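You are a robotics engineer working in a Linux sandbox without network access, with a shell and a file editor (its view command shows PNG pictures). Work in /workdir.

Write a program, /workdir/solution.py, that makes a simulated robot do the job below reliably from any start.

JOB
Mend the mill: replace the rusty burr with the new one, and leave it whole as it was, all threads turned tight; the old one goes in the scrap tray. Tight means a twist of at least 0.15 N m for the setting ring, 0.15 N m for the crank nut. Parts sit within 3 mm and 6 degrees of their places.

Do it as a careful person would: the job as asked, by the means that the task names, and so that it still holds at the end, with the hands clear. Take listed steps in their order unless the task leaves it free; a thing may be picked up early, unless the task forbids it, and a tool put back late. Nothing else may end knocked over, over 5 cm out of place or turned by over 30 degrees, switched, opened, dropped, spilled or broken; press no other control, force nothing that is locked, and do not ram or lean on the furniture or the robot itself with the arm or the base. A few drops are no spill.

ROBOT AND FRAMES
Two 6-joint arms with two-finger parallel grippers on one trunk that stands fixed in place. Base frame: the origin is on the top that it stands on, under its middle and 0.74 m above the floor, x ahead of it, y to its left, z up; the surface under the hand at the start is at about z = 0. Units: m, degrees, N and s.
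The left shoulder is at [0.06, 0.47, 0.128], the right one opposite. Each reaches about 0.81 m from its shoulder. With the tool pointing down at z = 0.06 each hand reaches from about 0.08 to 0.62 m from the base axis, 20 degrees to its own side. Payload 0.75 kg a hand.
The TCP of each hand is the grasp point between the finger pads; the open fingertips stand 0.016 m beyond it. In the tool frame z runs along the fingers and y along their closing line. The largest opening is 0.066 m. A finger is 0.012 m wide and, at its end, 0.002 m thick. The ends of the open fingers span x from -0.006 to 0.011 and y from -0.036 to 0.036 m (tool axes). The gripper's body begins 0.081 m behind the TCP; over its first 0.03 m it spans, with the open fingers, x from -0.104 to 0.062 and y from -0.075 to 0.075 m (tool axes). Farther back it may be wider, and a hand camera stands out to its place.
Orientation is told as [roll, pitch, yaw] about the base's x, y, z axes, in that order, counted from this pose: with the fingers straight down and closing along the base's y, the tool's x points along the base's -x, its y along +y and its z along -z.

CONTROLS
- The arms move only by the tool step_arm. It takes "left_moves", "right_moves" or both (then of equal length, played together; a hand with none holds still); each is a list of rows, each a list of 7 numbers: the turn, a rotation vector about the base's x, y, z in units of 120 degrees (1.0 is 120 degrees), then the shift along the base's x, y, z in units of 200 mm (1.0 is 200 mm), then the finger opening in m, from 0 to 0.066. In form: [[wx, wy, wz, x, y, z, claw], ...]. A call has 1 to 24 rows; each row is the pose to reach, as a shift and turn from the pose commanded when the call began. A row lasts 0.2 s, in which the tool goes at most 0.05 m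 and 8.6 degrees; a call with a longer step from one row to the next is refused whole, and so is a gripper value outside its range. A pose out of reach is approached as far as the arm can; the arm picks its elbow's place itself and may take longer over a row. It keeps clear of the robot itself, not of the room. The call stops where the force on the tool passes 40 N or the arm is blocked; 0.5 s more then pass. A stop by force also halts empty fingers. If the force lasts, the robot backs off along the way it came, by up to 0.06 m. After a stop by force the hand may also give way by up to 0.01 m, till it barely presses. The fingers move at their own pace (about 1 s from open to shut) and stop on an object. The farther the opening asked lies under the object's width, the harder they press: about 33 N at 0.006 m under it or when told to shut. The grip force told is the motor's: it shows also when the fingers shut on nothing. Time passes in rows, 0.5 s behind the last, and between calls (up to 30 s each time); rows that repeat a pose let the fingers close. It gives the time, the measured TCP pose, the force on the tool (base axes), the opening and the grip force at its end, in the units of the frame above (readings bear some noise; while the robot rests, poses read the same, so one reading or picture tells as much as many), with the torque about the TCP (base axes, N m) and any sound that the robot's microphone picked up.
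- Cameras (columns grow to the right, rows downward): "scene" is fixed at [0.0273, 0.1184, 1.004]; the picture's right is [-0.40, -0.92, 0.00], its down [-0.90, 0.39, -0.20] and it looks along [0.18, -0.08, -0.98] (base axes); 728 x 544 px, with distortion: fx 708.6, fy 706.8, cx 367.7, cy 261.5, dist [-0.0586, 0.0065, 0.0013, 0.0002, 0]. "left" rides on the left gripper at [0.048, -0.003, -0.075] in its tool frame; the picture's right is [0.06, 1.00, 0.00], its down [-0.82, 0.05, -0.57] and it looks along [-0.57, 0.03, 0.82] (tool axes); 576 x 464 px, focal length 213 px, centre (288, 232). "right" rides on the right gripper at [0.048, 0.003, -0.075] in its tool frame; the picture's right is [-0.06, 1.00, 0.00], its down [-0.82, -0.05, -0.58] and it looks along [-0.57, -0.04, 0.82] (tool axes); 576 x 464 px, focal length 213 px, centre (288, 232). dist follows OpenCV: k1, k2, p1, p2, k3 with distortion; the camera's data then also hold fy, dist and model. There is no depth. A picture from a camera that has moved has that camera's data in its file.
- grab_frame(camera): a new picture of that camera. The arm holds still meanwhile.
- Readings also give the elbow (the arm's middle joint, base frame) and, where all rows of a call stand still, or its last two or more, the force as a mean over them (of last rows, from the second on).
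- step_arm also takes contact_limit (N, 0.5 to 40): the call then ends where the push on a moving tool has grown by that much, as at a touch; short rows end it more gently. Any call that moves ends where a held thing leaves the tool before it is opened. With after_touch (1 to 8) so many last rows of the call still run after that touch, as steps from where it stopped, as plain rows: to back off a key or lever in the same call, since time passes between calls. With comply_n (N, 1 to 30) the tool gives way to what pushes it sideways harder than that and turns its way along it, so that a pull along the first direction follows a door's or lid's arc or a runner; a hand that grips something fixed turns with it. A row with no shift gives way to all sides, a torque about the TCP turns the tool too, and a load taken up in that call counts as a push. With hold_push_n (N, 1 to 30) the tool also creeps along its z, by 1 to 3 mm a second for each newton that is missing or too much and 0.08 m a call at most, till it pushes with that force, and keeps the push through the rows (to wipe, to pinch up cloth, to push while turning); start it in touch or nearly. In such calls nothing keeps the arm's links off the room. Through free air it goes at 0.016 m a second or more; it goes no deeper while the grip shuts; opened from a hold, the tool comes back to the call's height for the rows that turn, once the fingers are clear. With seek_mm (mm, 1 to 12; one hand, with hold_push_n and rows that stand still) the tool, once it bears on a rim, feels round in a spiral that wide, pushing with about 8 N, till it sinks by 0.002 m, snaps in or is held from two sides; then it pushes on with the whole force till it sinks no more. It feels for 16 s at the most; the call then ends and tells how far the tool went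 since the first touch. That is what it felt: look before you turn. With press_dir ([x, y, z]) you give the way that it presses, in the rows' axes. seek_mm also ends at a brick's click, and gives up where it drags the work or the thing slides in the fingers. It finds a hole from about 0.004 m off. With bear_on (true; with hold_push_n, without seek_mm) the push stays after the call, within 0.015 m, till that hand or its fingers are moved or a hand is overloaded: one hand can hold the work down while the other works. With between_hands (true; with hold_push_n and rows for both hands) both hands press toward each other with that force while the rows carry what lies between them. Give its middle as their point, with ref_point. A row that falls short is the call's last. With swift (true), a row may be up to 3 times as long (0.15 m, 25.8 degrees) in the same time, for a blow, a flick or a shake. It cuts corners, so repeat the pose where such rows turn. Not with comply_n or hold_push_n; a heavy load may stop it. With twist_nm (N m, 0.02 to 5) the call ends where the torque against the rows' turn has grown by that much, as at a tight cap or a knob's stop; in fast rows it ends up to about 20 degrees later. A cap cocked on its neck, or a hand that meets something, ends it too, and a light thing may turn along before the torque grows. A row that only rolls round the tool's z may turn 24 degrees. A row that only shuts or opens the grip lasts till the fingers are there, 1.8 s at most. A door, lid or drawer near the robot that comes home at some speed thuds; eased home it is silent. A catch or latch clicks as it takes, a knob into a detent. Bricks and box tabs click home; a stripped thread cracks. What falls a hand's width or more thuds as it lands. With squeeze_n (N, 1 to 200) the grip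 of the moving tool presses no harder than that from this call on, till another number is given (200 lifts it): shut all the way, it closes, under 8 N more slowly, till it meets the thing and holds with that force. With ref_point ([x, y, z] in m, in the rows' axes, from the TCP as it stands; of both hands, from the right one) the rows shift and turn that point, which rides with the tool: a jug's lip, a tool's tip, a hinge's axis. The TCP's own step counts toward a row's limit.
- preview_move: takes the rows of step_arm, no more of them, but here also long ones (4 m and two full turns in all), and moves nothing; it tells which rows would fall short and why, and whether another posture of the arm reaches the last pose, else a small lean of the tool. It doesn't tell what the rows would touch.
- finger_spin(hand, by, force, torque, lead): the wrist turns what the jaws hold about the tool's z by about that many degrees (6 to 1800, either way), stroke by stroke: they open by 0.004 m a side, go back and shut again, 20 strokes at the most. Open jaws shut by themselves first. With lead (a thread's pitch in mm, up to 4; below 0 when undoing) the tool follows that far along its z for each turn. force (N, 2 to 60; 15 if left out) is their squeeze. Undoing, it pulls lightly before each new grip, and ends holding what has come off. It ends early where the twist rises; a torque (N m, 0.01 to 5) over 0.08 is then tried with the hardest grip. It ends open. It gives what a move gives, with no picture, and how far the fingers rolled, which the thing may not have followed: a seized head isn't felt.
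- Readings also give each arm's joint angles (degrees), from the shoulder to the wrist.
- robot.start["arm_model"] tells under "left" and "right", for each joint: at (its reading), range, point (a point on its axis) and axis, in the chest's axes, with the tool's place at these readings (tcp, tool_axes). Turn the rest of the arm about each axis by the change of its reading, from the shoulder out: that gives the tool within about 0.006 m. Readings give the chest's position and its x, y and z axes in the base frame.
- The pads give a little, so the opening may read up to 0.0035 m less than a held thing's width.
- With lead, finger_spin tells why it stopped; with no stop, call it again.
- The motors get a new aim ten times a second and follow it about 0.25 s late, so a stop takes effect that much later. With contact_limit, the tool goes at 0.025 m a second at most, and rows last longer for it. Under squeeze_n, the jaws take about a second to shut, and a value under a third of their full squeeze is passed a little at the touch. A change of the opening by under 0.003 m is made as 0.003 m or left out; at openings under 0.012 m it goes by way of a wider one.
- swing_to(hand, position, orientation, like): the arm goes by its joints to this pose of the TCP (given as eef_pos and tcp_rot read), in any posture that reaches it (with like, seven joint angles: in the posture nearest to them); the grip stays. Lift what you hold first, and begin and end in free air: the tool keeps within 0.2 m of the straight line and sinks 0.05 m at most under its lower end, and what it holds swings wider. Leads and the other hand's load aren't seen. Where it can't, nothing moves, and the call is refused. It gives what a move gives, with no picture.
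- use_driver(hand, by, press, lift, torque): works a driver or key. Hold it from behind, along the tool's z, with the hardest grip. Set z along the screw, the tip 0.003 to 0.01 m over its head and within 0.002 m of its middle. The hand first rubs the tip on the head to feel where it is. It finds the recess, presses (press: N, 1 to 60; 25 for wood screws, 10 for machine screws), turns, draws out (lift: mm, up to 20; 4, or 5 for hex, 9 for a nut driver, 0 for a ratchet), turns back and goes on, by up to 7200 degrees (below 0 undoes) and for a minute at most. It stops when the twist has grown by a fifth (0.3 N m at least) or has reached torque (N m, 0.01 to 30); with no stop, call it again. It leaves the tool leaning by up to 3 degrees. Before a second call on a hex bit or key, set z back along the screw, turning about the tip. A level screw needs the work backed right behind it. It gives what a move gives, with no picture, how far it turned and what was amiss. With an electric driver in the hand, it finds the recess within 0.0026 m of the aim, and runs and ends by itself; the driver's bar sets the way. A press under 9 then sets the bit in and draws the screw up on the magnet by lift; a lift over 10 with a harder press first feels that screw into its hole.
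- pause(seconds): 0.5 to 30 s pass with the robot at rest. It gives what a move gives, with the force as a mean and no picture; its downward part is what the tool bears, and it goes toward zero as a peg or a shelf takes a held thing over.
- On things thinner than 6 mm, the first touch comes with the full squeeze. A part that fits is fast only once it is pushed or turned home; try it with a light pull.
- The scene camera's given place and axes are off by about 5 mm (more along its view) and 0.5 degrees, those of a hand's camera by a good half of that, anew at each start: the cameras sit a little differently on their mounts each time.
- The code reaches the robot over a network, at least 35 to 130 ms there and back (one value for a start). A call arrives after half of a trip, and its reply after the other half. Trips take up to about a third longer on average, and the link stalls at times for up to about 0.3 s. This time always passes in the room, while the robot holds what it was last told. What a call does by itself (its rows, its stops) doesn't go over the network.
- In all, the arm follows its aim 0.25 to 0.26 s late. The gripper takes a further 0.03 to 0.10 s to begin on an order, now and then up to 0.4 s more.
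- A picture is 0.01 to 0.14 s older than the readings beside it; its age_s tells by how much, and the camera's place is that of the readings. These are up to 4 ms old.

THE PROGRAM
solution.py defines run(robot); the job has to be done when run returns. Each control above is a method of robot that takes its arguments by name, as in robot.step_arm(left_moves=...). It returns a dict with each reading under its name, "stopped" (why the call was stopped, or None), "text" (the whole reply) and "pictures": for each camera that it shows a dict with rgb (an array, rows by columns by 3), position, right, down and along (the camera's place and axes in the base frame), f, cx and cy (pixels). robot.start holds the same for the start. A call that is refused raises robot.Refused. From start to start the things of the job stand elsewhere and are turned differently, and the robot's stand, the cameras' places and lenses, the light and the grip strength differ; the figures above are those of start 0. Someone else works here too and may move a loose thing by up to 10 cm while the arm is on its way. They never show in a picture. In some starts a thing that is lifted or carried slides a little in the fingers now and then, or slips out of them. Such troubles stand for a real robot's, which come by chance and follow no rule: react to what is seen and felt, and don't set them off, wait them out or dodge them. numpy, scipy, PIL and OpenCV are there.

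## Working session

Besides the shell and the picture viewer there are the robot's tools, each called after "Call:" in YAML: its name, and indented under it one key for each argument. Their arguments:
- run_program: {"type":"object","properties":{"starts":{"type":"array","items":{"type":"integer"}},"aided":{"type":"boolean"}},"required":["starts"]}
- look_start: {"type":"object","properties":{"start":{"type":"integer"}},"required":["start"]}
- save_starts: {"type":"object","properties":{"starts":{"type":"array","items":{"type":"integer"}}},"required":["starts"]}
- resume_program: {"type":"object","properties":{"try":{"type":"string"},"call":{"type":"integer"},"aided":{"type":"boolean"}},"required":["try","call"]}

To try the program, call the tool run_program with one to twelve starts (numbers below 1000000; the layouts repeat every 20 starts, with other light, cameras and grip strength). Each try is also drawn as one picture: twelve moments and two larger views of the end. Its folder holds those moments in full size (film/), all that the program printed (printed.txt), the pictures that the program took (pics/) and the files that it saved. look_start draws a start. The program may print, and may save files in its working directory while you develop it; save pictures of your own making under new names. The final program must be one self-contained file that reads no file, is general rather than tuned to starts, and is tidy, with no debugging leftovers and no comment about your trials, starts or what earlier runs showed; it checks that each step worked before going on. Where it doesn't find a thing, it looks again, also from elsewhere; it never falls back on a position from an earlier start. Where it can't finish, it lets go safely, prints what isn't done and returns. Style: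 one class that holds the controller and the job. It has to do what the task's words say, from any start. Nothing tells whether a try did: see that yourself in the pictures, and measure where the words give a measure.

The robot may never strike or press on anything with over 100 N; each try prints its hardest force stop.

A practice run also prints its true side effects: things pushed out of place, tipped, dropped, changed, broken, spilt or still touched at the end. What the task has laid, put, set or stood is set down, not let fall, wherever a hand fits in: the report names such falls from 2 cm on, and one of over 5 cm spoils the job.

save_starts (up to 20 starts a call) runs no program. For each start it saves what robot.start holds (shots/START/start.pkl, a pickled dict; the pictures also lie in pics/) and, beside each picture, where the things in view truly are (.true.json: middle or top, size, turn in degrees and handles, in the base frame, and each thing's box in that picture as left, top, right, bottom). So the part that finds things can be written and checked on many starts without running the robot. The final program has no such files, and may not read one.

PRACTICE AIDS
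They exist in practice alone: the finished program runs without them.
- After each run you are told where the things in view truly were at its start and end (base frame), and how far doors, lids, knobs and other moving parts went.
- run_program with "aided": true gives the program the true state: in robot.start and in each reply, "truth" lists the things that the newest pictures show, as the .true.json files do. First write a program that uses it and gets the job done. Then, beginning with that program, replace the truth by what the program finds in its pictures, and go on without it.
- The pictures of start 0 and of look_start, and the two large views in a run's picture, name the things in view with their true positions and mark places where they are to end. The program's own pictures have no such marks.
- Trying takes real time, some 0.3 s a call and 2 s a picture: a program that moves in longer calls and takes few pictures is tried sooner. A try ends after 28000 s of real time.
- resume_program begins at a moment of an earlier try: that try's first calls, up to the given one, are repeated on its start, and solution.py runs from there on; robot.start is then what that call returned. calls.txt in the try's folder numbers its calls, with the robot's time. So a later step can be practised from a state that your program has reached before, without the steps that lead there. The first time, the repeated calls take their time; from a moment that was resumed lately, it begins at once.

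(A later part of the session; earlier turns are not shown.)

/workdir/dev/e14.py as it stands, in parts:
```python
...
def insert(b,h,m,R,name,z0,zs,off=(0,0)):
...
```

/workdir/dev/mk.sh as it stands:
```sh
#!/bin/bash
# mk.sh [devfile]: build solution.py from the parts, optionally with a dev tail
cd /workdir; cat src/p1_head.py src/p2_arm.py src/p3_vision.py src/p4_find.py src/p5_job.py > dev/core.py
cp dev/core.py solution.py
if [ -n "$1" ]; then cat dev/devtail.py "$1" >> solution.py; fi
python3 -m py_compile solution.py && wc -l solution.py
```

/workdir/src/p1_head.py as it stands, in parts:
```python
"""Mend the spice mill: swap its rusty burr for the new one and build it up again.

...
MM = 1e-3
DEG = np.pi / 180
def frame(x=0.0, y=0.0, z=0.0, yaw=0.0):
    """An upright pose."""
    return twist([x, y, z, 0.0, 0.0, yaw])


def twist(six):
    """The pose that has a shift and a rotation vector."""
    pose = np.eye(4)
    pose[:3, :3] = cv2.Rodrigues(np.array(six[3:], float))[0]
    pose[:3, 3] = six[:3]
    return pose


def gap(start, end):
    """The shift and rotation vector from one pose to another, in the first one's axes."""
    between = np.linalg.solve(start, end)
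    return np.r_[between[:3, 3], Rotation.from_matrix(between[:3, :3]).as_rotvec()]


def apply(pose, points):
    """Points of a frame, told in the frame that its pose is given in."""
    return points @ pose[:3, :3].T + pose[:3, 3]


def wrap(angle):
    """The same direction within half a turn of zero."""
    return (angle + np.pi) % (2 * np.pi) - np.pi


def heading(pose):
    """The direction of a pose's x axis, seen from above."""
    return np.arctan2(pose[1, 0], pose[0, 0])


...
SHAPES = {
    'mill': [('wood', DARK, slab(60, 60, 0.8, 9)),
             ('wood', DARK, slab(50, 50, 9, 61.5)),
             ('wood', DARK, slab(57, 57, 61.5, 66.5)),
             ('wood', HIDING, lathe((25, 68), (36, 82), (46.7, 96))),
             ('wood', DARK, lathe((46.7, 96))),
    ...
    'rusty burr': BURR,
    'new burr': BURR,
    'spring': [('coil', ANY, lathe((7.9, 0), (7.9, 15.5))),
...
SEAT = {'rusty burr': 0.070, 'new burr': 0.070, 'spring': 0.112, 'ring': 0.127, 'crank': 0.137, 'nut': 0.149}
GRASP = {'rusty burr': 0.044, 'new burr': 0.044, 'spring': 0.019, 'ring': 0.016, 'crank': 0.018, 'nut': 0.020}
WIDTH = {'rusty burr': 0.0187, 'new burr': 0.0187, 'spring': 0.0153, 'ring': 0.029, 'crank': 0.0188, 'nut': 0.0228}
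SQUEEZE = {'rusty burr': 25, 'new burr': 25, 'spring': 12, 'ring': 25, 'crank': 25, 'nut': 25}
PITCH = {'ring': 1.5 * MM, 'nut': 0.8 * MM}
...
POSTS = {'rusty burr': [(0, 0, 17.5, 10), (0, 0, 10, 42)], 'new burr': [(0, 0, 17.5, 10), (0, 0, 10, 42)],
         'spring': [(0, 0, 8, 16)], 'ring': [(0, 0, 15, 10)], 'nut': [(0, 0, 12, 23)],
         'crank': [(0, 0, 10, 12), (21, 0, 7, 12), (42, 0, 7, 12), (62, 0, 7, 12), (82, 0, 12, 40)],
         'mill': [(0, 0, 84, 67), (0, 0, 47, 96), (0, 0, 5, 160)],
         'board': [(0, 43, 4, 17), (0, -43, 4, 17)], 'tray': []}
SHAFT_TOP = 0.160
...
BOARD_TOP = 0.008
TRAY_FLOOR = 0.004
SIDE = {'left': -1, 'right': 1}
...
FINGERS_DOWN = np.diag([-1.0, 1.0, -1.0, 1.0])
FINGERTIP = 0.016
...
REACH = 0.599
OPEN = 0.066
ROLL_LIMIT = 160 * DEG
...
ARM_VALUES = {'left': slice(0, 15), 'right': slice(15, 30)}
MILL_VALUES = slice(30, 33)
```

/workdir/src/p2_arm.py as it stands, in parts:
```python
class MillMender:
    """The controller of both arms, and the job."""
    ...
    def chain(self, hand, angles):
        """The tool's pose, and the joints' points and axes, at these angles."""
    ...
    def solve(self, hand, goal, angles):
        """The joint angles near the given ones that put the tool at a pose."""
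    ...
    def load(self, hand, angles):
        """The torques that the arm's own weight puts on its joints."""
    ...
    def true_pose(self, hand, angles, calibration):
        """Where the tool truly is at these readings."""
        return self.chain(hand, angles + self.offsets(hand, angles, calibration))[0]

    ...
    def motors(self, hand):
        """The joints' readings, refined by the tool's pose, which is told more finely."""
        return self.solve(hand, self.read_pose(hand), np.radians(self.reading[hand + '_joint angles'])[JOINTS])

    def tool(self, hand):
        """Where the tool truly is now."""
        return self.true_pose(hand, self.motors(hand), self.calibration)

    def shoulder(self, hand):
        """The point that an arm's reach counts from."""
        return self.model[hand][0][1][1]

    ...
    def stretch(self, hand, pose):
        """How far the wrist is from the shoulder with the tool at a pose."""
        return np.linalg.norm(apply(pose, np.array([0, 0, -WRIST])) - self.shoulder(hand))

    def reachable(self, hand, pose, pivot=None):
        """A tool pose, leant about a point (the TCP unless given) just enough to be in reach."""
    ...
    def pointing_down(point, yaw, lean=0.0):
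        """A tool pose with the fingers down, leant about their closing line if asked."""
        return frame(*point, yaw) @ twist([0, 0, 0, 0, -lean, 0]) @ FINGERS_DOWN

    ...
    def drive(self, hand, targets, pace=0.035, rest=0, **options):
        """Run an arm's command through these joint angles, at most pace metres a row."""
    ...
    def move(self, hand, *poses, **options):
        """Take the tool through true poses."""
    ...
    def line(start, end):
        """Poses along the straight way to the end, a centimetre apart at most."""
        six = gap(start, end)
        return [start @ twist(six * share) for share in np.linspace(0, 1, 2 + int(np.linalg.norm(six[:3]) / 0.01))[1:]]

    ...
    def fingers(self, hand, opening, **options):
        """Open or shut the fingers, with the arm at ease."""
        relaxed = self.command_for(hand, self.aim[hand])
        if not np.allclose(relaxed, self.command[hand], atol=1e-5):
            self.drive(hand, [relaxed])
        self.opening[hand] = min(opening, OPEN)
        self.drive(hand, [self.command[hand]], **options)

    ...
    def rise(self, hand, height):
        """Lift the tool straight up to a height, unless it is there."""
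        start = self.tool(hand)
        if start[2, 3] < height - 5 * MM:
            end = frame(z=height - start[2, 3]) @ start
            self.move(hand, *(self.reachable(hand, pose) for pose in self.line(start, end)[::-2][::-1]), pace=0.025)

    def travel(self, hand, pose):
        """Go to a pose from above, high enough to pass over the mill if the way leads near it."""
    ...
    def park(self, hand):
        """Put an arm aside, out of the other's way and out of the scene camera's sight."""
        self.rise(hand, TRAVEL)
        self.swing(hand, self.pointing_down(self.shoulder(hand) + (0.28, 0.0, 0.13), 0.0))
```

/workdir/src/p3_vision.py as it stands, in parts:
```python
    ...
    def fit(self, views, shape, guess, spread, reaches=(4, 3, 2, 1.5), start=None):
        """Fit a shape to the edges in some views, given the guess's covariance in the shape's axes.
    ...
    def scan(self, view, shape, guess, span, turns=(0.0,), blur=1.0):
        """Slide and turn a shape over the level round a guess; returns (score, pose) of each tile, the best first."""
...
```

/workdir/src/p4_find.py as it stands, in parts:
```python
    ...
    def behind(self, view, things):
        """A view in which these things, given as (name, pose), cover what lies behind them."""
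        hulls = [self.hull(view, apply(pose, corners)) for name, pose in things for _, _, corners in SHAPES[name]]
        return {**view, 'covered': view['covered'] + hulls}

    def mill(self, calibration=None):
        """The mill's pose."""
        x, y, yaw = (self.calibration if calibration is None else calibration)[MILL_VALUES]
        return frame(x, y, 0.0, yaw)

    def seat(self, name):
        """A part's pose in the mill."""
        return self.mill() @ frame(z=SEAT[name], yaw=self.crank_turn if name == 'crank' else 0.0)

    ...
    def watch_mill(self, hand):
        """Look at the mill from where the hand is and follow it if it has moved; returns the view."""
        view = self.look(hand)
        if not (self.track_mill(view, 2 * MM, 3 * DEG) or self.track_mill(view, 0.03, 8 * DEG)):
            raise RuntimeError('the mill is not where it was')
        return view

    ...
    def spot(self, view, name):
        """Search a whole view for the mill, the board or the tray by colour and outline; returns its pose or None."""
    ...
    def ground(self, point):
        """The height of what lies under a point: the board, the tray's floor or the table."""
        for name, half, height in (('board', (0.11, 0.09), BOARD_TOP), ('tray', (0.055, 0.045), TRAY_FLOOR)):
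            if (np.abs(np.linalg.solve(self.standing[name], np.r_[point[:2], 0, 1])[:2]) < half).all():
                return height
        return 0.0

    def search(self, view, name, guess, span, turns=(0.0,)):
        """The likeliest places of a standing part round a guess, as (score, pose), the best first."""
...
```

```bash
cd /workdir && cat > src/p5_job.py <<'EOF'
    # ---- room for the hand

    @staticmethod
    def posts_of(name, pose):
        """The upright posts (x, y, radius, top) that stand for a thing."""
        posts = np.reshape(POSTS[name], (-1, 4)) * MM
        return np.insert(apply(pose, posts[:, [0, 1, 3]]), 2, posts[:, 2], axis=1)

    def obstacles(self, without=None):
        """The posts of the robot's trunk and of everything that stands around."""
        things = {**self.standing, 'mill': self.mill(), **{name: self.seat(name) for name in self.mounted}}
        return np.vstack([(0, 0, 0.03, 1.0)] + [self.posts_of(*thing) for thing in things.items() if thing[0] != without])

    @staticmethod
    def room(pose, opening, posts):
        """The least sideways gap between the hand at a pose and the posts."""
        x, y, z = apply(np.linalg.inv(pose), np.c_[posts[:, :2], np.minimum(posts[:, 3], pose[2, 3] + 0.12)]).T
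        up = FINGERTIP - z
        body = up > 0.085
        beyond = np.maximum(np.where(body, -0.104, -0.006 - 0.2 * up) - x, x - np.where(body, 0.062, 0.011 + 0.2 * up))
        beside = np.abs(y) - np.where(body, 0.075, opening / 2 + 0.003 + 0.5 * up)
        return (np.hypot(beyond.clip(0), beside.clip(0)) - posts[:, 2])[up > -0.005].min()

    def free_spot(self, hand, name):
        """The pose on the board that leaves the held part and the hand the most room."""
        board, posts, best = self.standing['board'], self.obstacles(), (-1.0, None)
        for x in np.arange(-0.08, 0.081, 0.01):
            for y in np.arange(-0.06, 0.061, 0.01):
                place = board @ frame(x, y, BOARD_TOP)
                if not 0.2 < np.linalg.norm(place[:2, 3] - self.shoulder(hand)[:2]) < 0.5 or \
                        np.linalg.norm(place[:2, 3] - self.mill()[:2, 3]) < 0.18:
                    continue
                for roll in np.arange(-120, 121, 30) * DEG:
                    pose = frame(*place[:3, 3], self.bearing(hand, place) + roll)
                    own = self.posts_of(name, pose)
                    if (np.abs(apply(np.linalg.inv(board), own[:, [0, 1, 3]])[:, :2]) > (0.085, 0.065)).any():
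                        continue
                    apart = np.linalg.norm(own[:, None, :2] - posts[:, :2], axis=2) - own[:, 2:3] - posts[:, 2]
                    space = min(apart.min(), self.room(self.tool_for(hand, pose), WIDTH[name] + 0.016, posts), 0.03)
                    score = space + 0.04 * np.hypot(x, y) - 0.002 * abs(roll)
                    if score > best[0]:
                        best = score, pose
        if best[0] < 0.004:
            raise RuntimeError(f'the board has no room for the {name}')
        return best[1]

    # ---- finding things

    def views_around(self):
        """Views of the table, first by the scene camera and then by the hands from more and more places."""
        for hand in SIDE:
            self.park(hand)
        yield self.look('scene')
        for hand in ('right', 'left'):
            for x, y in ((0.28, 0.26), (0.28, 0.08), (0.16, 0.2)):
                self.move(hand, self.pointing_down((x, -SIDE[hand] * y, 0.26), 0.0), rest=1)
                yield self.look(hand)
            self.park(hand)

    def survey(self):
        """Find the mill, the board and the tray, calibrate the right arm, and find the new burr."""
        found = {}
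        for view in self.views_around():
            for name in {'mill', 'board', 'tray'} - set(found):
                pose = self.spot(view, name)
                if pose is not None:
                    found[name] = pose
            if len(found) == 3:
                break
        else:
            raise RuntimeError('the mill, the board or the tray is not to be seen')
        self.park('left')
        self.calibration[MILL_VALUES] = *found['mill'][:2, 3], heading(found['mill'])
        self.calibrate('right')
        shift = self.mill()[:3, 3] - found['mill'][:3, 3]
        self.scene_shift = self.scene_shift + shift
        self.standing = {name: frame(*shift) @ found[name] for name in ('board', 'tray')}
        self.find('new burr', self.standing['board'], 0.24)

    def find(self, name, around, span):
        """Search for a part that stands somewhere round a place, with the arms out of the way."""
        turns = np.arange(0, 360, 5) * DEG if name == 'crank' else (0.0,)
        others = np.array([pose[:2, 3] for other, pose in self.standing.items() if other in SEAT and other != name]
                          + [self.mill()[:2, 3]])
        for view in self.views_around():
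            for score, pose in self.search(view, name, frame(*around[:2, 3], BOARD_TOP), span, turns):
                if score > 0.22 and np.linalg.norm(others - pose[:2, 3], axis=1).min() > 0.015:
                    self.note(name, view, pose, score)
                    self.standing[name] = frame(*pose[:2, 3], self.ground(pose[:3, 3]), heading(pose))
                    return
        raise RuntimeError(f'the {name} is not to be seen')

    def still_there(self, name, views):
        """Whether one of the views shows a standing part about where it was."""
        scores = [self.search(view, name, self.standing[name], 0.012)[0][0] for view in views]
        self.note('there ' + name, views[0], self.standing[name], max(scores), scores=scores)
        return max(scores) > 0.15

    def inspect(self, hand, name, yaw):
        """Look at a standing part from two sides and measure its pose; tells whether it was there."""
        guess, views = self.standing[name], []
        top = np.array([0, 0, POSTS[name][-1][3] * MM if name != 'crank' else 0.012])
        roll = wrap(yaw - self.bearing(hand, guess))
        weights, target = np.diag([0, 0, 0.01]), apply(guess, top) * (0, 0, 0.01)
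        for height, turn in ((0.11, -np.copysign(150 * DEG, roll)), (guess[2, 3] + GRASP[name] + 0.035, 0.0)):
            pose = self.pointing_down((*guess[:2, 3], height), yaw + turn)
            if views:
                self.move(hand, frame(z=0.11 - height) @ pose, pose, rest=1)
            else:
                self.travel(hand, pose)
            view = self.look(hand)
            score, seen = self.search(view, name, guess, 0.012 if views else 0.025,
                                      np.arange(-4, 5) * 3 * DEG if name == 'crank' else (0.0,))[0]
            self.note('inspect ' + name, view, seen, score)
            if score < 0.15:
                return False
            views.append(view)
            ray = apply(seen, top) - view['pose'][:3, 3]
            across = np.eye(3) - np.outer(ray, ray) / (ray @ ray)
            weights, target = weights + across, target + across @ view['pose'][:3, 3]
            guess = frame(*(np.linalg.solve(weights, target) - top), heading(seen))
        tilt = 8 * DEG if name == 'new burr' else 2 * DEG
        spread = self.about(top[2], [2 * MM, 2 * MM, 3 * MM, tilt, tilt, 3 * DEG])
        self.standing[name], quality, _ = self.fit(views, SHAPES[name], guess, spread, (6, 4, 3, 2, 1.5))
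        self.note('inspected ' + name, views[1], self.standing[name], quality, views=views)
        return quality > 0.35

    @staticmethod
    def about(height, spreads):
        """The covariance of a part's pose, from the spreads of its shift and its turn about a point of its axis."""
        lever = np.eye(6)
        lever[0, 4], lever[1, 3] = -height, height
        return lever @ np.diag(spreads) ** 2 @ lever.T

    # ---- holding things

    def tool_for(self, hand, pose):
        """The tool pose that puts the held part at a pose."""
        return self.reachable(hand, pose @ np.linalg.inv(self.held[hand][1]), pose[:3, 3])

    def held_pose(self, hand):
        """Where the held part is now."""
        return self.tool(hand) @ self.held[hand][1]

    def lean_for(self, hand, name, yaw):
        """The lean with which a part has to be held, so that the arm can lift it over the shaft's tip."""
        point = (*self.mill()[:2, 3], SHAFT_TOP + 0.010 + GRASP[name])
        way = np.sign(np.cos(yaw - self.bearing(hand, self.mill())))
        leans = np.arange(0, 25) * DEG * way
        return next((lean for lean in leans if self.stretch(hand, self.pointing_down(point, yaw, lean)) <= REACH), leans[-1])

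    def grasp(self, name, pose, yaw, lean):
        """The tool pose that grips a part with the hand turned to a yaw."""
        return pose @ self.pointing_down((0, 0, GRASP[name]), yaw - heading(pose), lean)

    def shut_on(self, hand, name, squeeze):
        """Shut the fingers and check by their opening that the part is between them."""
        self.fingers(hand, 0.0, squeeze_n=squeeze)
        self.check_width(hand, name)

    def check_width(self, hand, name):
        """Raise unless the fingers stand as far apart as the part is wide."""
        if abs(self.reading[hand + '_width'] - WIDTH[name]) > 0.0035:
            raise RuntimeError(f'the {name} is not between the fingers')

    def take_hold(self, hand, name, pose):
        """Note that the fingers have a part that was at a pose; the pads have centred it."""
        upright = self.tool(hand) @ FINGERS_DOWN
        if name != 'crank':
            pose = pose @ frame(yaw=heading(upright) - heading(pose))
        self.held[hand] = name, FINGERS_DOWN @ twist(gap(upright, pose) * (1, 0, 1, 0, 1, 1))
        self.standing.pop(name, None)
        if name in self.mounted:
            self.mounted.remove(name)

    def check_hold(self, hand, view):
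        """Measure how the held part sits in the fingers."""
        name, in_hand = self.held[hand]
        self.check_width(hand, name)
        spread = self.about(GRASP[name], [1.5 * MM, 0.3 * MM, 1.0 * MM, 0.7 * DEG, 1.5 * DEG, 3 * DEG])
        pose, quality, _ = self.fit([view], SHAPES[name], view['tool'] @ in_hand, spread)
        self.note('held ' + name, view, pose, quality, change=gap(view['tool'] @ in_hand, pose))
        if quality > 0.4:
            self.held[hand] = name, np.linalg.solve(view['tool'], pose)

    def let_go(self, hand):
        """Ease the arm where it is, open the fingers a little and draw them up."""
        name, _ = self.held[hand]
        self.aim[hand] = self.motors(hand)
        self.fingers(hand, WIDTH[name] + 0.016)
        self.held[hand] = None
        self.rise(hand, self.tool(hand)[2, 3] + 0.04)

    def pick_up(self, hand, name):
        """Take a standing part, held so that it can go onto the shaft."""
        lean = self.lean_for(hand, name, heading(self.mill()) if name == 'crank' else self.bearing(hand, self.mill()))
        opening = WIDTH[name] + 0.018
        self.fingers(hand, OPEN)
        for _ in range(3):
            pose, posts = self.standing[name], self.obstacles(name)
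            bearing = self.bearing(hand, pose)
            yaw = heading(pose) if name == 'crank' else bearing + max(
                np.arange(-135, 136, 15) * DEG, key=lambda roll: min(
                    self.room(self.grasp(name, pose, bearing + roll, lean), opening, posts), 0.02) - 0.001 * abs(roll))
            if self.inspect(hand, name, yaw):
                break
            self.find(name, pose, 0.13)
        else:
            raise RuntimeError(f'the {name} does not stay where it was seen')
        pose = self.standing[name]
        grasp = self.grasp(name, pose, heading(pose) if name == 'crank' else yaw, lean)
        self.fingers(hand, opening)
        above = frame(z=0.02) @ grasp
        self.move(hand, above)
        self.settle(hand, above, 1 * MM)
        self.move(hand, *self.line(above, grasp), pace=0.01)
        self.settle(hand, grasp)
        self.shut_on(hand, name, SQUEEZE[name])
        self.take_hold(hand, name, pose)
        self.rise(hand, 0.115)
        self.check_hold(hand, self.look(hand))

    def put_down(self, hand, name):
        """Stand the held part on the board, or the rusty burr in the tray, and see that it stands there."""
        for _ in range(3):
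            if name == 'rusty burr':
                tray = self.standing['tray']
                pose = frame(*tray[:2, 3], TRAY_FLOOR, self.bearing(hand, tray))
            else:
                pose = self.free_spot(hand, name)
            self.travel(hand, self.tool_for(hand, frame(z=0.065) @ pose))
            views = [self.look(hand), self.look('scene')]
            self.check_hold(hand, views[0])
            moved = [other for other in self.standing if other in SEAT and name != 'rusty burr'
                     and not self.still_there(other, views)]
            if not moved:
                break
            for other in moved:
                self.find(other, self.standing[other], 0.13)
        above, below = (self.tool_for(hand, frame(z=height) @ pose) for height in (0.015, -0.004))
        self.move(hand, *self.line(self.tool(hand), above), pace=0.02)
        self.move(hand, *self.line(above, below), pace=0.005, rest=1)
        pose = self.held_pose(hand)
        self.note('down ' + name, None, pose, 0)
        self.standing[name] = frame(*pose[:2, 3], self.ground(pose[:3, 3]), heading(pose))
        self.let_go(hand)
        self.still_there(name, [self.look(hand)])

    # ---- the shaft

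    def on_shaft(self, hand, height, offset=(0.0, 0.0)):
        """The tool pose that puts the held part's foot on the shaft's axis at a height."""
        name, _ = self.held[hand]
        yaw = heading(self.seat(name)) if name == 'crank' else heading(self.held_pose(hand))
        return self.tool_for(hand, frame(*self.mill()[:2, 3], height, yaw) @ frame(*offset))

    def slide(self, hand, end, offset=(0.0, 0.0)):
        """Move the held part along the shaft to a height, or till it lags; returns its foot's height."""
        foot = self.held_pose(hand)[2, 3]
        heights = np.linspace(foot, end, 2 + int(abs(end - foot) / 0.006))[1:]
        for first in range(0, len(heights), 2):
            stride = heights[first:first + 2]
            self.move(hand, *(self.on_shaft(hand, height, offset) for height in stride), pace=0.005)
            foot = self.held_pose(hand)[2, 3]
            self.note('slide', None, self.held_pose(hand), 0, goal=stride[-1], hand=hand)
            if abs(foot - stride[-1]) > 0.006:
                break
        return foot

    def look_at_crank(self, view):
        """Measure how far the crank on the mill is turned from its place."""
        shown = self.behind(view, [('nut', self.seat('nut'))] if 'nut' in self.mounted else [])
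        guess = self.scan(shown, SHAPES['crank'], self.mill() @ frame(z=SEAT['crank']), 1 * MM, np.arange(-16, 17) * DEG)[0][1]
        spread = np.diag([0.5 * MM, 0.5 * MM, 1 * MM, 1 * DEG, 4 * DEG, 2 * DEG]) ** 2
        pose, quality, _ = self.fit([shown], SHAPES['crank'], frame(*self.seat('crank')[:3, 3], heading(guess)), spread)
        self.note('crank', view, pose, quality)
        if quality < 0.3:
            raise RuntimeError('the crank does not show on the mill')
        self.crank_turn = wrap(heading(pose) - heading(self.mill()))
        return pose

    def hover(self, hand, yaw=None):
        """Go over the mill with the fingers open and look at it; returns the view."""
        self.fingers(hand, OPEN)
        yaw = self.bearing(hand, self.mill()) if yaw is None else yaw
        self.travel(hand, self.reachable(hand, self.pointing_down((*self.mill()[:2, 3], 0.205), yaw)))
        return self.watch_mill(hand)

    def grip_in_mill(self, hand, name):
        """Grip the crank, the spring or the burr where it sits."""
        view = self.hover(hand, heading(self.mill()) if name == 'crank' else None)
        if name == 'crank':
            self.look_at_crank(view)
        yaw = heading(self.seat(name)) if name == 'crank' else self.bearing(hand, self.mill())
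        lean = self.lean_for(hand, name, yaw)
        self.fingers(hand, WIDTH[name] + 0.016)
        grasp = self.grasp(name, self.seat(name), yaw, lean)
        above = self.reachable(hand, frame(z=0.19 - grasp[2, 3]) @ grasp)
        self.move(hand, above)
        self.settle(hand, above, 1 * MM)
        self.move(hand, *self.line(above, grasp), pace=0.012)
        self.watch_mill(hand)
        self.settle(hand, self.grasp(name, self.seat(name), yaw, lean))
        self.shut_on(hand, name, SQUEEZE[name])
        self.take_hold(hand, name, self.seat(name))

    def lift_off(self, hand):
        """Draw the held part up off the shaft."""
        self.slide(hand, SHAFT_TOP + 0.010)
        self.check_hold(hand, self.watch_mill(hand))

    def slip_on(self, hand, name):
        """Put the held part over the shaft's tip and down to its seat, or to the start of its thread."""
        rest = SEAT[name] + PITCH.get(name, 0.0) * self.thread_length.get(name, 0.0) / (2 * np.pi)
        self.crank_turn = 0.0 if name == 'crank' else self.crank_turn
        yaw = heading(self.mill()) if name == 'crank' else self.bearing(hand, self.mill())
        self.travel(hand, self.tool_for(hand, frame(*self.mill()[:2, 3], SHAFT_TOP + 0.018, yaw)))
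        for offset in np.array([(0, 0), (0, 0), (1.5, 0), (-1.5, 0), (0, 1.5), (0, -1.5), (3, 0), (-3, 0)]) * MM:
            self.check_hold(hand, self.watch_mill(hand))
            above = self.on_shaft(hand, SHAFT_TOP + 0.005, offset)
            self.move(hand, above)
            self.settle(hand, above)
            if self.slide(hand, rest - 0.004, offset) < rest + 0.004:
                break
            self.slide(hand, SHAFT_TOP + 0.010, offset)
        else:
            raise RuntimeError(f'the {name} does not go onto the shaft')
        self.mounted.append(name)
        self.let_go(hand)

    # ---- threads

    def wrist_roll(self, hand):
        """How far the hand is turned anticlockwise from the middle of its range."""
        return -SIDE[hand] * self.aim[hand][5]

    def torque(self, hand):
        """The twist that the tool feels, anticlockwise seen from above."""
        return self.reading[hand + '_torque'][2]

    def grip_thread(self, hand, name, unscrewed, roll, squeeze):
        """Take a new grip on the nut or the ring, which is so far unscrewed, with the wrist at a roll."""
        def grasp(higher):
            height = SEAT[name] + PITCH[name] * unscrewed / (2 * np.pi) + GRASP[name] + higher
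            yaw = self.bearing(hand, self.mill()) + self.wrist_roll(hand)
            return self.reachable(hand, self.pointing_down((*self.mill()[:2, 3], height), yaw))

        self.aim[hand] = self.motors(hand)
        self.fingers(hand, WIDTH[name] + 0.016)
        self.move(hand, *self.line(self.tool(hand), grasp(0.005)), pace=0.012)
        self.roll(hand, roll - self.wrist_roll(hand))
        self.watch_mill(hand)
        self.settle(hand, grasp(0.0))
        self.shut_on(hand, name, squeeze)

    def shift_aim(self, hand, height):
        """Let the arm aim a little higher or lower; against something firm, it pushes about 1 N a millimetre."""
        pose = self.true_pose(hand, self.aim[hand], self.calibration)
        self.aim[hand] = self.solve(hand, frame(z=height) @ self.chain(hand, self.aim[hand])[0], self.aim[hand])

    def unscrew(self, hand, name):
        """Undo the nut or the ring stroke by stroke, till it jumps off the end of its thread."""
        self.hover(hand)
        turned = 0.0
        for stroke in range(14):
            self.grip_thread(hand, name, turned, -ROLL_LIMIT, SQUEEZE[name] if stroke else 200)
            if not stroke:
                self.shift_aim(hand, -0.010)
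                for _ in range(4):
                    self.roll(hand, 15 * DEG)
                    self.note('break', None, None, 0, hand=hand)
                self.shift_aim(hand, 0.010)
                turned += 60 * DEG
            while self.wrist_roll(hand) < ROLL_LIMIT - 5 * DEG:
                step, level = min(64 * DEG, ROLL_LIMIT - self.wrist_roll(hand)), self.tool(hand)[2, 3]
                self.shift_aim(hand, PITCH[name] * step / (2 * np.pi))
                self.roll(hand, step)
                turned += step
                self.note('undo', None, None, 0, hand=hand, turned=turned)
                if self.tool(hand)[2, 3] - level > 0.003:
                    self.thread_length[name] = turned
                    self.take_hold(hand, name, frame(*self.mill()[:2, 3], self.tool(hand)[2, 3] - GRASP[name]))
                    return
        raise RuntimeError(f'the {name} does not come off its thread')

    def screw_down(self, hand, name):
        """Run the nut or the ring down its thread till it seats."""
        left = self.thread_length[name]
        for _ in range(14):
            self.grip_thread(hand, name, max(left, 0.0), ROLL_LIMIT, SQUEEZE[name])
            self.shift_aim(hand, -0.006)
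            while self.wrist_roll(hand) > 5 * DEG - ROLL_LIMIT:
                step = min(np.clip(left - 130 * DEG, 10 * DEG, 110 * DEG), self.wrist_roll(hand) + ROLL_LIMIT)
                self.roll(hand, -step)
                left -= step
                self.note('screw', None, None, 0, hand=hand, turned=left)
                if self.torque(hand) > 0.14 and left < np.pi:
                    return
        raise RuntimeError(f'the {name} does not seat')

    def tighten(self, hand, name):
        """Turn the seated nut or ring tight, bearing down so that the mill stays put."""
        self.grip_thread(hand, name, 0.0, 60 * DEG, 200)
        self.shift_aim(hand, -0.012)
        felt = [0.0]
        for _ in range(40):
            self.roll(hand, -4 * DEG)
            felt.append(self.torque(hand))
            self.note('tighten', None, None, 0, hand=hand)
            if np.mean(felt[-2:]) > 0.30:
                return
        raise RuntimeError(f'the {name} does not get tight')

    def centre_crank(self, hand):
        """Ease the nut back by the few degrees that it has dragged the crank out of line."""
        self.grip_thread(hand, 'nut', 0.0, wrap(heading(self.mill()) - self.bearing(hand, self.mill())), 200)
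        self.shift_aim(hand, -0.010)
        for _ in range(14):
            self.look_at_crank(self.watch_mill(hand))
            self.note('centre', None, None, 0, hand=hand, turned=self.crank_turn)
            if self.crank_turn > -2 * DEG:
                break
            self.roll(hand, 3 * DEG)

    def leave_thread(self, hand, name):
        """Open the fingers round the nut or the ring and draw them up."""
        self.aim[hand] = self.motors(hand)
        self.fingers(hand, WIDTH[name] + 0.016)
        self.rise(hand, 0.205)

    # ---- the job

    def take_off(self, name):
        """Take a part off the mill and set it down."""
        hand = 'left' if name == 'rusty burr' else 'right'
        if hand == 'left':
            self.park('right')
            self.calibrate('left')
        if name in PITCH:
            self.unscrew(hand, name)
        else:
            self.grip_in_mill(hand, name)
        self.lift_off(hand)
        self.put_down(hand, name)
        if hand == 'left':
            self.park('left')

    def put_on(self, name):
        """Fetch a part and put it on the shaft."""
        self.pick_up('right', name)
        self.slip_on('right', name)

    def screw_tight(self, name):
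        """Screw the ring or the nut down and tight."""
        self.screw_down('right', name)
        self.tighten('right', name)
        if name == 'nut':
            self.centre_crank('right')
        self.leave_thread('right', name)

    def finish(self):
        """Check the crank and take the hands away."""
        self.look_at_crank(self.hover('right', heading(self.mill())))
        self.park('right')

    def steps(self):
        """The job, step by step: what is done, and the call that does it."""
        steps = [('find the things', self.survey)]
        steps += [(f'take off the {name}', self.take_off, name) for name in ('nut', 'crank', 'ring', 'spring', 'rusty burr')]
        for name in ('new burr', 'spring', 'ring', 'crank', 'nut'):
            steps.append((f'put on the {name}', self.put_on, name))
            if name in PITCH:
                steps.append((f'screw the {name} tight', self.screw_tight, name))
        return steps + [('check the mill', self.finish)]

    def mend(self):
        """Do the job."""
        for what, action, *arguments in self.steps():
            action(*arguments)


def run(robot):
    MillMender(robot).mend()
EOF
cat > dev/devtail.py <<'EOF'


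# ======== development wrapper
import sys, pickle, glob, traceback, time
np.set_printoptions(precision=1, suppress=True, linewidth=250, sign=' ', floatmode='fixed')
TN = {'new burr': 'new burr', 'rusty burr': 'rusty burr', 'spring': 'mill spring', 'ring': 'setting ring', 'crank': 'mill crank',
      'nut': 'crank nut', 'mill': 'spice mill box', 'board': 'mill parts board', 'tray': 'scrap tray'}
U = np.array([1e3] * 3 + [1 / DEG] * 3)


class Tap:
    def __init__(s, robot, n=0):
        s.r, s.n, s.truth, s.start, s.pics = robot, n, None, robot.start, 0

    def __getattr__(s, name):
        def f(**k):
            s.n += 1
            r = getattr(s.r, name)(**k)
            if name == 'grab_frame':
                t = r.get('truth'); s.truth = t['things'] if isinstance(t, dict) else t; s.pics += 1
            elif r.get('stopped') or 'sound' in r or any('reach' in x or 'heard' in x for x in r):
                print('   !!', s.n, name, r.get('stopped'), [x for x in r['text'].split('\n') if not x.startswith(('t:', 'left', 'right_', 'chest'))])
            return r
        return f


def true_of(truth, name):
    for x in truth or []:
        if x['name'] == TN.get(name) and 'centre' in x:
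            T = frame(*x['centre'][:2], x['foot_top_z'][0], x['yaw'] * DEG)
            return (T @ frame(-.042) if name == 'crank' else T), x['tilt']
    return None, None


class Dev(MillMender):
    notes = []

    def P(s, *a):
        print(f"{s.robot.n:4d} {s.reading['t']:6.1f}", *a)

    def look(s, camera):
        v = MillMender.look(s, camera); v['truth'] = s.robot.truth; v['call'] = s.robot.n; v['pic'] = s.robot.pics
        return v

    def note(s, tag, view, pose, q, **k):
        out = f'{tag}'
        if view is not None:
            out += f" {view['camera'][0]} q{q:.2f}"
            lite = lambda v: {a: b for a, b in v.items() if a not in ('image', 'fields')}
            s.notes.append(dict(tag=tag, view=lite(view), pose=pose, q=q, views=[lite(v) for v in k.pop('views', [])], cal=s.calibration.copy()))
        if pose is not None:
            out += f' at {pose[:3, 3] * 1e3} y{heading(pose) / DEG:.1f} t{np.arccos(min(1, pose[2, 2])) / DEG:.1f}'
            name = next((n for n in TN if tag.endswith(n)), None)
            if view is not None and name:
                T, tilt = true_of(view['truth'], name)
                if T is not None:
                    e = (pose[:3, 3] - T[:3, 3]) * 1e3
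                    M = true_of(view['truth'], 'mill')[0]
                    if name != 'mill' and M is not None and s.calibration[30]: s.gauge = (s.mill()[:3, 3] - M[:3, 3]) * 1e3
                    out += f' err {e}' + (f' ey{wrap(heading(pose) - heading(T)) / DEG:.1f}' if name in ('mill', 'crank') else f" rel {e - getattr(s, 'gauge', 0)}") + f' T{tilt}'
        if 'hand' in k:
            h = k.pop('hand'); t = s.tool(h); r = s.reading
            out += f" tool-mill {(t[:3, 3] - s.mill()[:3, 3]) * 1e3} roll {s.wrist_roll(h) / DEG:.0f} F {r[h + '_contact_force']} Tz {r[h + '_torque'][2]} w {r[h + '_width']} g {r[h + '_grip_force']}"
            if tag == 'slide': out += f' off {(pose[:2, 3] - s.mill()[:2, 3]) * 1e3}'
        for a, b in k.items():
            out += f' {a} ' + (f'{b * U}' if a == 'change' else f'{b / DEG:.1f}' if a == 'turned' else f'{b * 1e3:.1f}' if a == 'goal' else f'{np.round(b, 2).tolist()}')
        s.P(out)

    def settle(s, hand, pose, tolerance=0.5 * MM):
        n = s.robot.n; e0 = (s.tool(hand)[:3, 3] - pose[:3, 3]) * 1e3
        MillMender.settle(s, hand, pose, tolerance)
        s.P('settle', s.robot.n - n, e0, '->', (s.tool(hand)[:3, 3] - pose[:3, 3]) * 1e3, 'rot %.1f' % (np.abs(gap(s.tool(hand), pose)[3:]).max() / DEG), *(['lead', (s.lead[hand] / DEG * 100).astype(int).tolist()] if getattr(s, 'verbose', 0) else []))

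    def calibrate(s, hand):
        MillMender.calibrate(s, hand); v = s.calibration[ARM_VALUES[hand]]
        s.P('cal', np.round(v[:9] / DEG, 2).tolist(), v[9:12] * 1e3, np.round(v[12:] / DEG, 2).tolist(), 'mill', s.calibration[30:] * [1e3, 1e3, 1 / DEG])

    def checkpoint(s, index):
        s.drive('right', [s.command['right']])
        state = {k: v for k, v in s.__dict__.items() if k != 'robot'}; state['reading'] = None
        pickle.dump((index, s.robot.n, state), open(f"ck_{s.reading['t']:.1f}_{s.reading['right_eef_pos'][0]:.4f}.pkl", 'wb'))
        pickle.dump(s.notes, open('notes.pkl', 'wb'))


def dev(robot, upto=99, cls=Dev):
    sys.stdout = open('log.txt', 'w', buffering=1)
    first = 0
    if 'arm_model' in robot.start and robot.start['t'] < 0.5:
        m = cls(Tap(robot))
    else:
        f = sorted(glob.glob(f"/workdir/runs/*/ck_{robot.start['t']:.1f}_{robot.start['right_eef_pos'][0]:.4f}.pkl"))[0]
        first, n, state = pickle.load(open(f, 'rb'))
        m = cls.__new__(cls); m.__dict__.update(state); m.robot = Tap(robot, n); m.reading = robot.start
    try:
        for index, (what, action, *arguments) in enumerate(m.steps()):
            if first <= index < upto:
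                m.P('=====', index, what)
                action(*arguments)
                m.checkpoint(index + 1)
                m.P('CHECKPOINT after', index)
    except Exception:
        traceback.print_exc(file=sys.stdout); print('FAILED', file=sys.stderr)
        try: m.look('scene'); m.look('right')
        except Exception: pass
    pickle.dump(m.notes, open('notes.pkl', 'wb'))
    return m
EOF
cat > dev/t1.py <<'EOF'


def run(robot):
    Dev.verbose = 1
    dev(robot, 3)
EOF
dev/mk.sh dev/t1.py; df -h /workdir | tail -1; du -sh runs
```

```text
1289 solution.py
/dev/vda        252G  2.1G   80G   3% /
395M	runs
```

Call:
run_program:
  starts: [0,7,10,3]
  aided: true

```text
start 0: the program ran to its end; ended at 350 s after 264 calls; force stops 0; side effects: ml nut is still touched; picture: runs/021_start0/film.png
truly, at the start (base frame, m): spice mill box middle [0.21, 0.0, 0.08], turned 63.0 degrees; new burr middle [0.321, -0.212, 0.029], turned 34.0 degrees; mill crank middle [0.23, 0.037, 0.157], turned 63.0 degrees; setting ring middle [0.21, 0.0, 0.132], turned 63.0 degrees; crank nut middle [0.21, 0.0, 0.161], turned 63.0 degrees; rusty burr middle [0.21, 0.0, 0.091], turned 63.0 degrees; scrap tray top [0.291, 0.189, 0.004], turned 97.0 degrees; scrap tray middle [0.291, 0.189, 0.012], turned 97.0 degrees; mill parts board middle [0.308, -0.257, 0.009], turned 90.0 degrees
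truly, at the end (base frame, m): spice mill box middle [0.208, -0.001, 0.08], turned 65.0 degrees; new burr middle [0.321, -0.212, 0.029], turned 34.0 degrees; mill crank middle [0.227, 0.038, 0.153], turned 66.0 degrees; setting ring middle [0.208, -0.001, 0.132], turned 66.0 degrees; crank nut middle [0.208, -0.002, 0.166], turned -100.0 degrees; rusty burr middle [0.208, -0.001, 0.091], turned 65.0 degrees; scrap tray top [0.291, 0.189, 0.004], turned 97.0 degrees; scrap tray middle [0.291, 0.189, 0.012], turned 97.0 degrees; mill parts board middle [0.308, -0.257, 0.009], turned 90.0 degrees
FAILED

start 7: the program ran to its end; ended at 334 s after 248 calls; force stops 0; side effects: ml nut is still touched; picture: runs/021_start7/film.png
truly, at the start (base frame, m): spice mill box middle [0.162, -0.028, 0.08], turned 132.0 degrees; new burr middle [0.194, -0.272, 0.029], turned 29.0 degrees; mill crank middle [0.134, 0.003, 0.157], turned 132.0 degrees; setting ring middle [0.162, -0.028, 0.132], turned 132.0 degrees; crank nut middle [0.162, -0.028, 0.161], turned 132.0 degrees; rusty burr middle [0.162, -0.028, 0.091], turned 132.0 degrees; scrap tray top [0.335, 0.171, 0.004], turned 68.0 degrees; scrap tray middle [0.335, 0.171, 0.012], turned 68.0 degrees; mill parts board middle [0.279, -0.265, 0.009], turned 88.0 degrees
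truly, at the end (base frame, m): spice mill box middle [0.156, -0.029, 0.08], turned 137.0 degrees; mill crank middle [0.124, 0.0, 0.153], turned 137.0 degrees; setting ring middle [0.156, -0.029, 0.132], turned 138.0 degrees; crank nut middle [0.156, -0.029, 0.166], turned -70.0 degrees; rusty burr middle [0.156, -0.029, 0.091], turned 137.0 degrees; scrap tray top [0.335, 0.171, 0.004], turned 68.0 degrees; mill parts board middle [0.279, -0.265, 0.009], turned 88.0 degrees; scrap tray middle [0.335, 0.171, 0.012], turned 68.0 degrees
FAILED

start 10: the program ran to its end; ended at 257 s after 189 calls; force stops 0; side effects: none; picture: runs/021_start10/film.png
truly, at the start (base frame, m): spice mill box middle [0.373, -0.006, 0.08], turned 110.0 degrees; new burr middle [0.322, -0.179, 0.029], turned -177.0 degrees; mill crank middle [0.359, 0.033, 0.157], turned 110.0 degrees; setting ring middle [0.373, -0.006, 0.132], turned 110.0 degrees; crank nut middle [0.373, -0.006, 0.161], turned 110.0 degrees; rusty burr middle [0.373, -0.006, 0.091], turned 110.0 degrees; scrap tray top [0.346, 0.182, 0.004], turned 126.0 degrees; scrap tray middle [0.346, 0.182, 0.012], turned 126.0 degrees; mill parts board middle [0.366, -0.291, 0.009], turned 77.0 degrees
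truly, at the end (base frame, m): spice mill box middle [0.372, -0.012, 0.08], turned 107.0 degrees; new burr middle [0.322, -0.179, 0.029], turned -177.0 degrees; mill crank middle [0.359, 0.03, 0.153], turned 107.0 degrees; setting ring middle [0.372, -0.012, 0.132], turned 107.0 degrees; crank nut middle [0.41, -0.384, 0.02], turned -43.0 degrees; rusty burr middle [0.372, -0.012, 0.091], turned 107.0 degrees; scrap tray top [0.346, 0.182, 0.004], turned 126.0 degrees; scrap tray middle [0.346, 0.182, 0.012], turned 126.0 degrees; mill parts board middle [0.366, -0.291, 0.009], turned 77.0 degrees
FAILED

start 3: the program ran to its end; ended at 341 s after 246 calls; force stops 0; side effects: ml nut is still touched; picture: runs/021_start3/film.png
truly, at the start (base frame, m): spice mill box middle [0.224, -0.005, 0.08], turned 118.0 degrees; new burr middle [0.115, -0.154, 0.021], turned -96.0 degrees; mill spring middle [0.224, -0.005, 0.12], turned 118.0 degrees; mill crank middle [0.204, 0.032, 0.157], turned 118.0 degrees; setting ring middle [0.224, -0.005, 0.132], turned 118.0 degrees; crank nut middle [0.224, -0.005, 0.161], turned 118.0 degrees; rusty burr middle [0.224, -0.005, 0.091], turned 118.0 degrees; scrap tray top [0.151, 0.165, 0.004], turned 95.0 degrees; scrap tray middle [0.151, 0.165, 0.012], turned 95.0 degrees; mill parts board middle [0.262, -0.241, 0.009], turned 88.0 degrees
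truly, at the end (base frame, m): spice mill box middle [0.224, -0.005, 0.08], turned 119.0 degrees; new burr middle [0.115, -0.154, 0.021], turned -96.0 degrees; mill spring middle [0.224, -0.005, 0.12], turned 119.0 degrees; mill crank middle [0.203, 0.033, 0.153], turned 119.0 degrees; setting ring middle [0.224, -0.005, 0.132], turned 119.0 degrees; crank nut middle [0.224, -0.005, 0.166], turned -117.0 degrees; rusty burr middle [0.224, -0.005, 0.091], turned 119.0 degrees; scrap tray top [0.151, 0.165, 0.004], turned 95.0 degrees; scrap tray middle [0.151, 0.165, 0.012], turned 95.0 degrees; mill parts board middle [0.262, -0.241, 0.009], turned 88.0 degrees
FAILED
```

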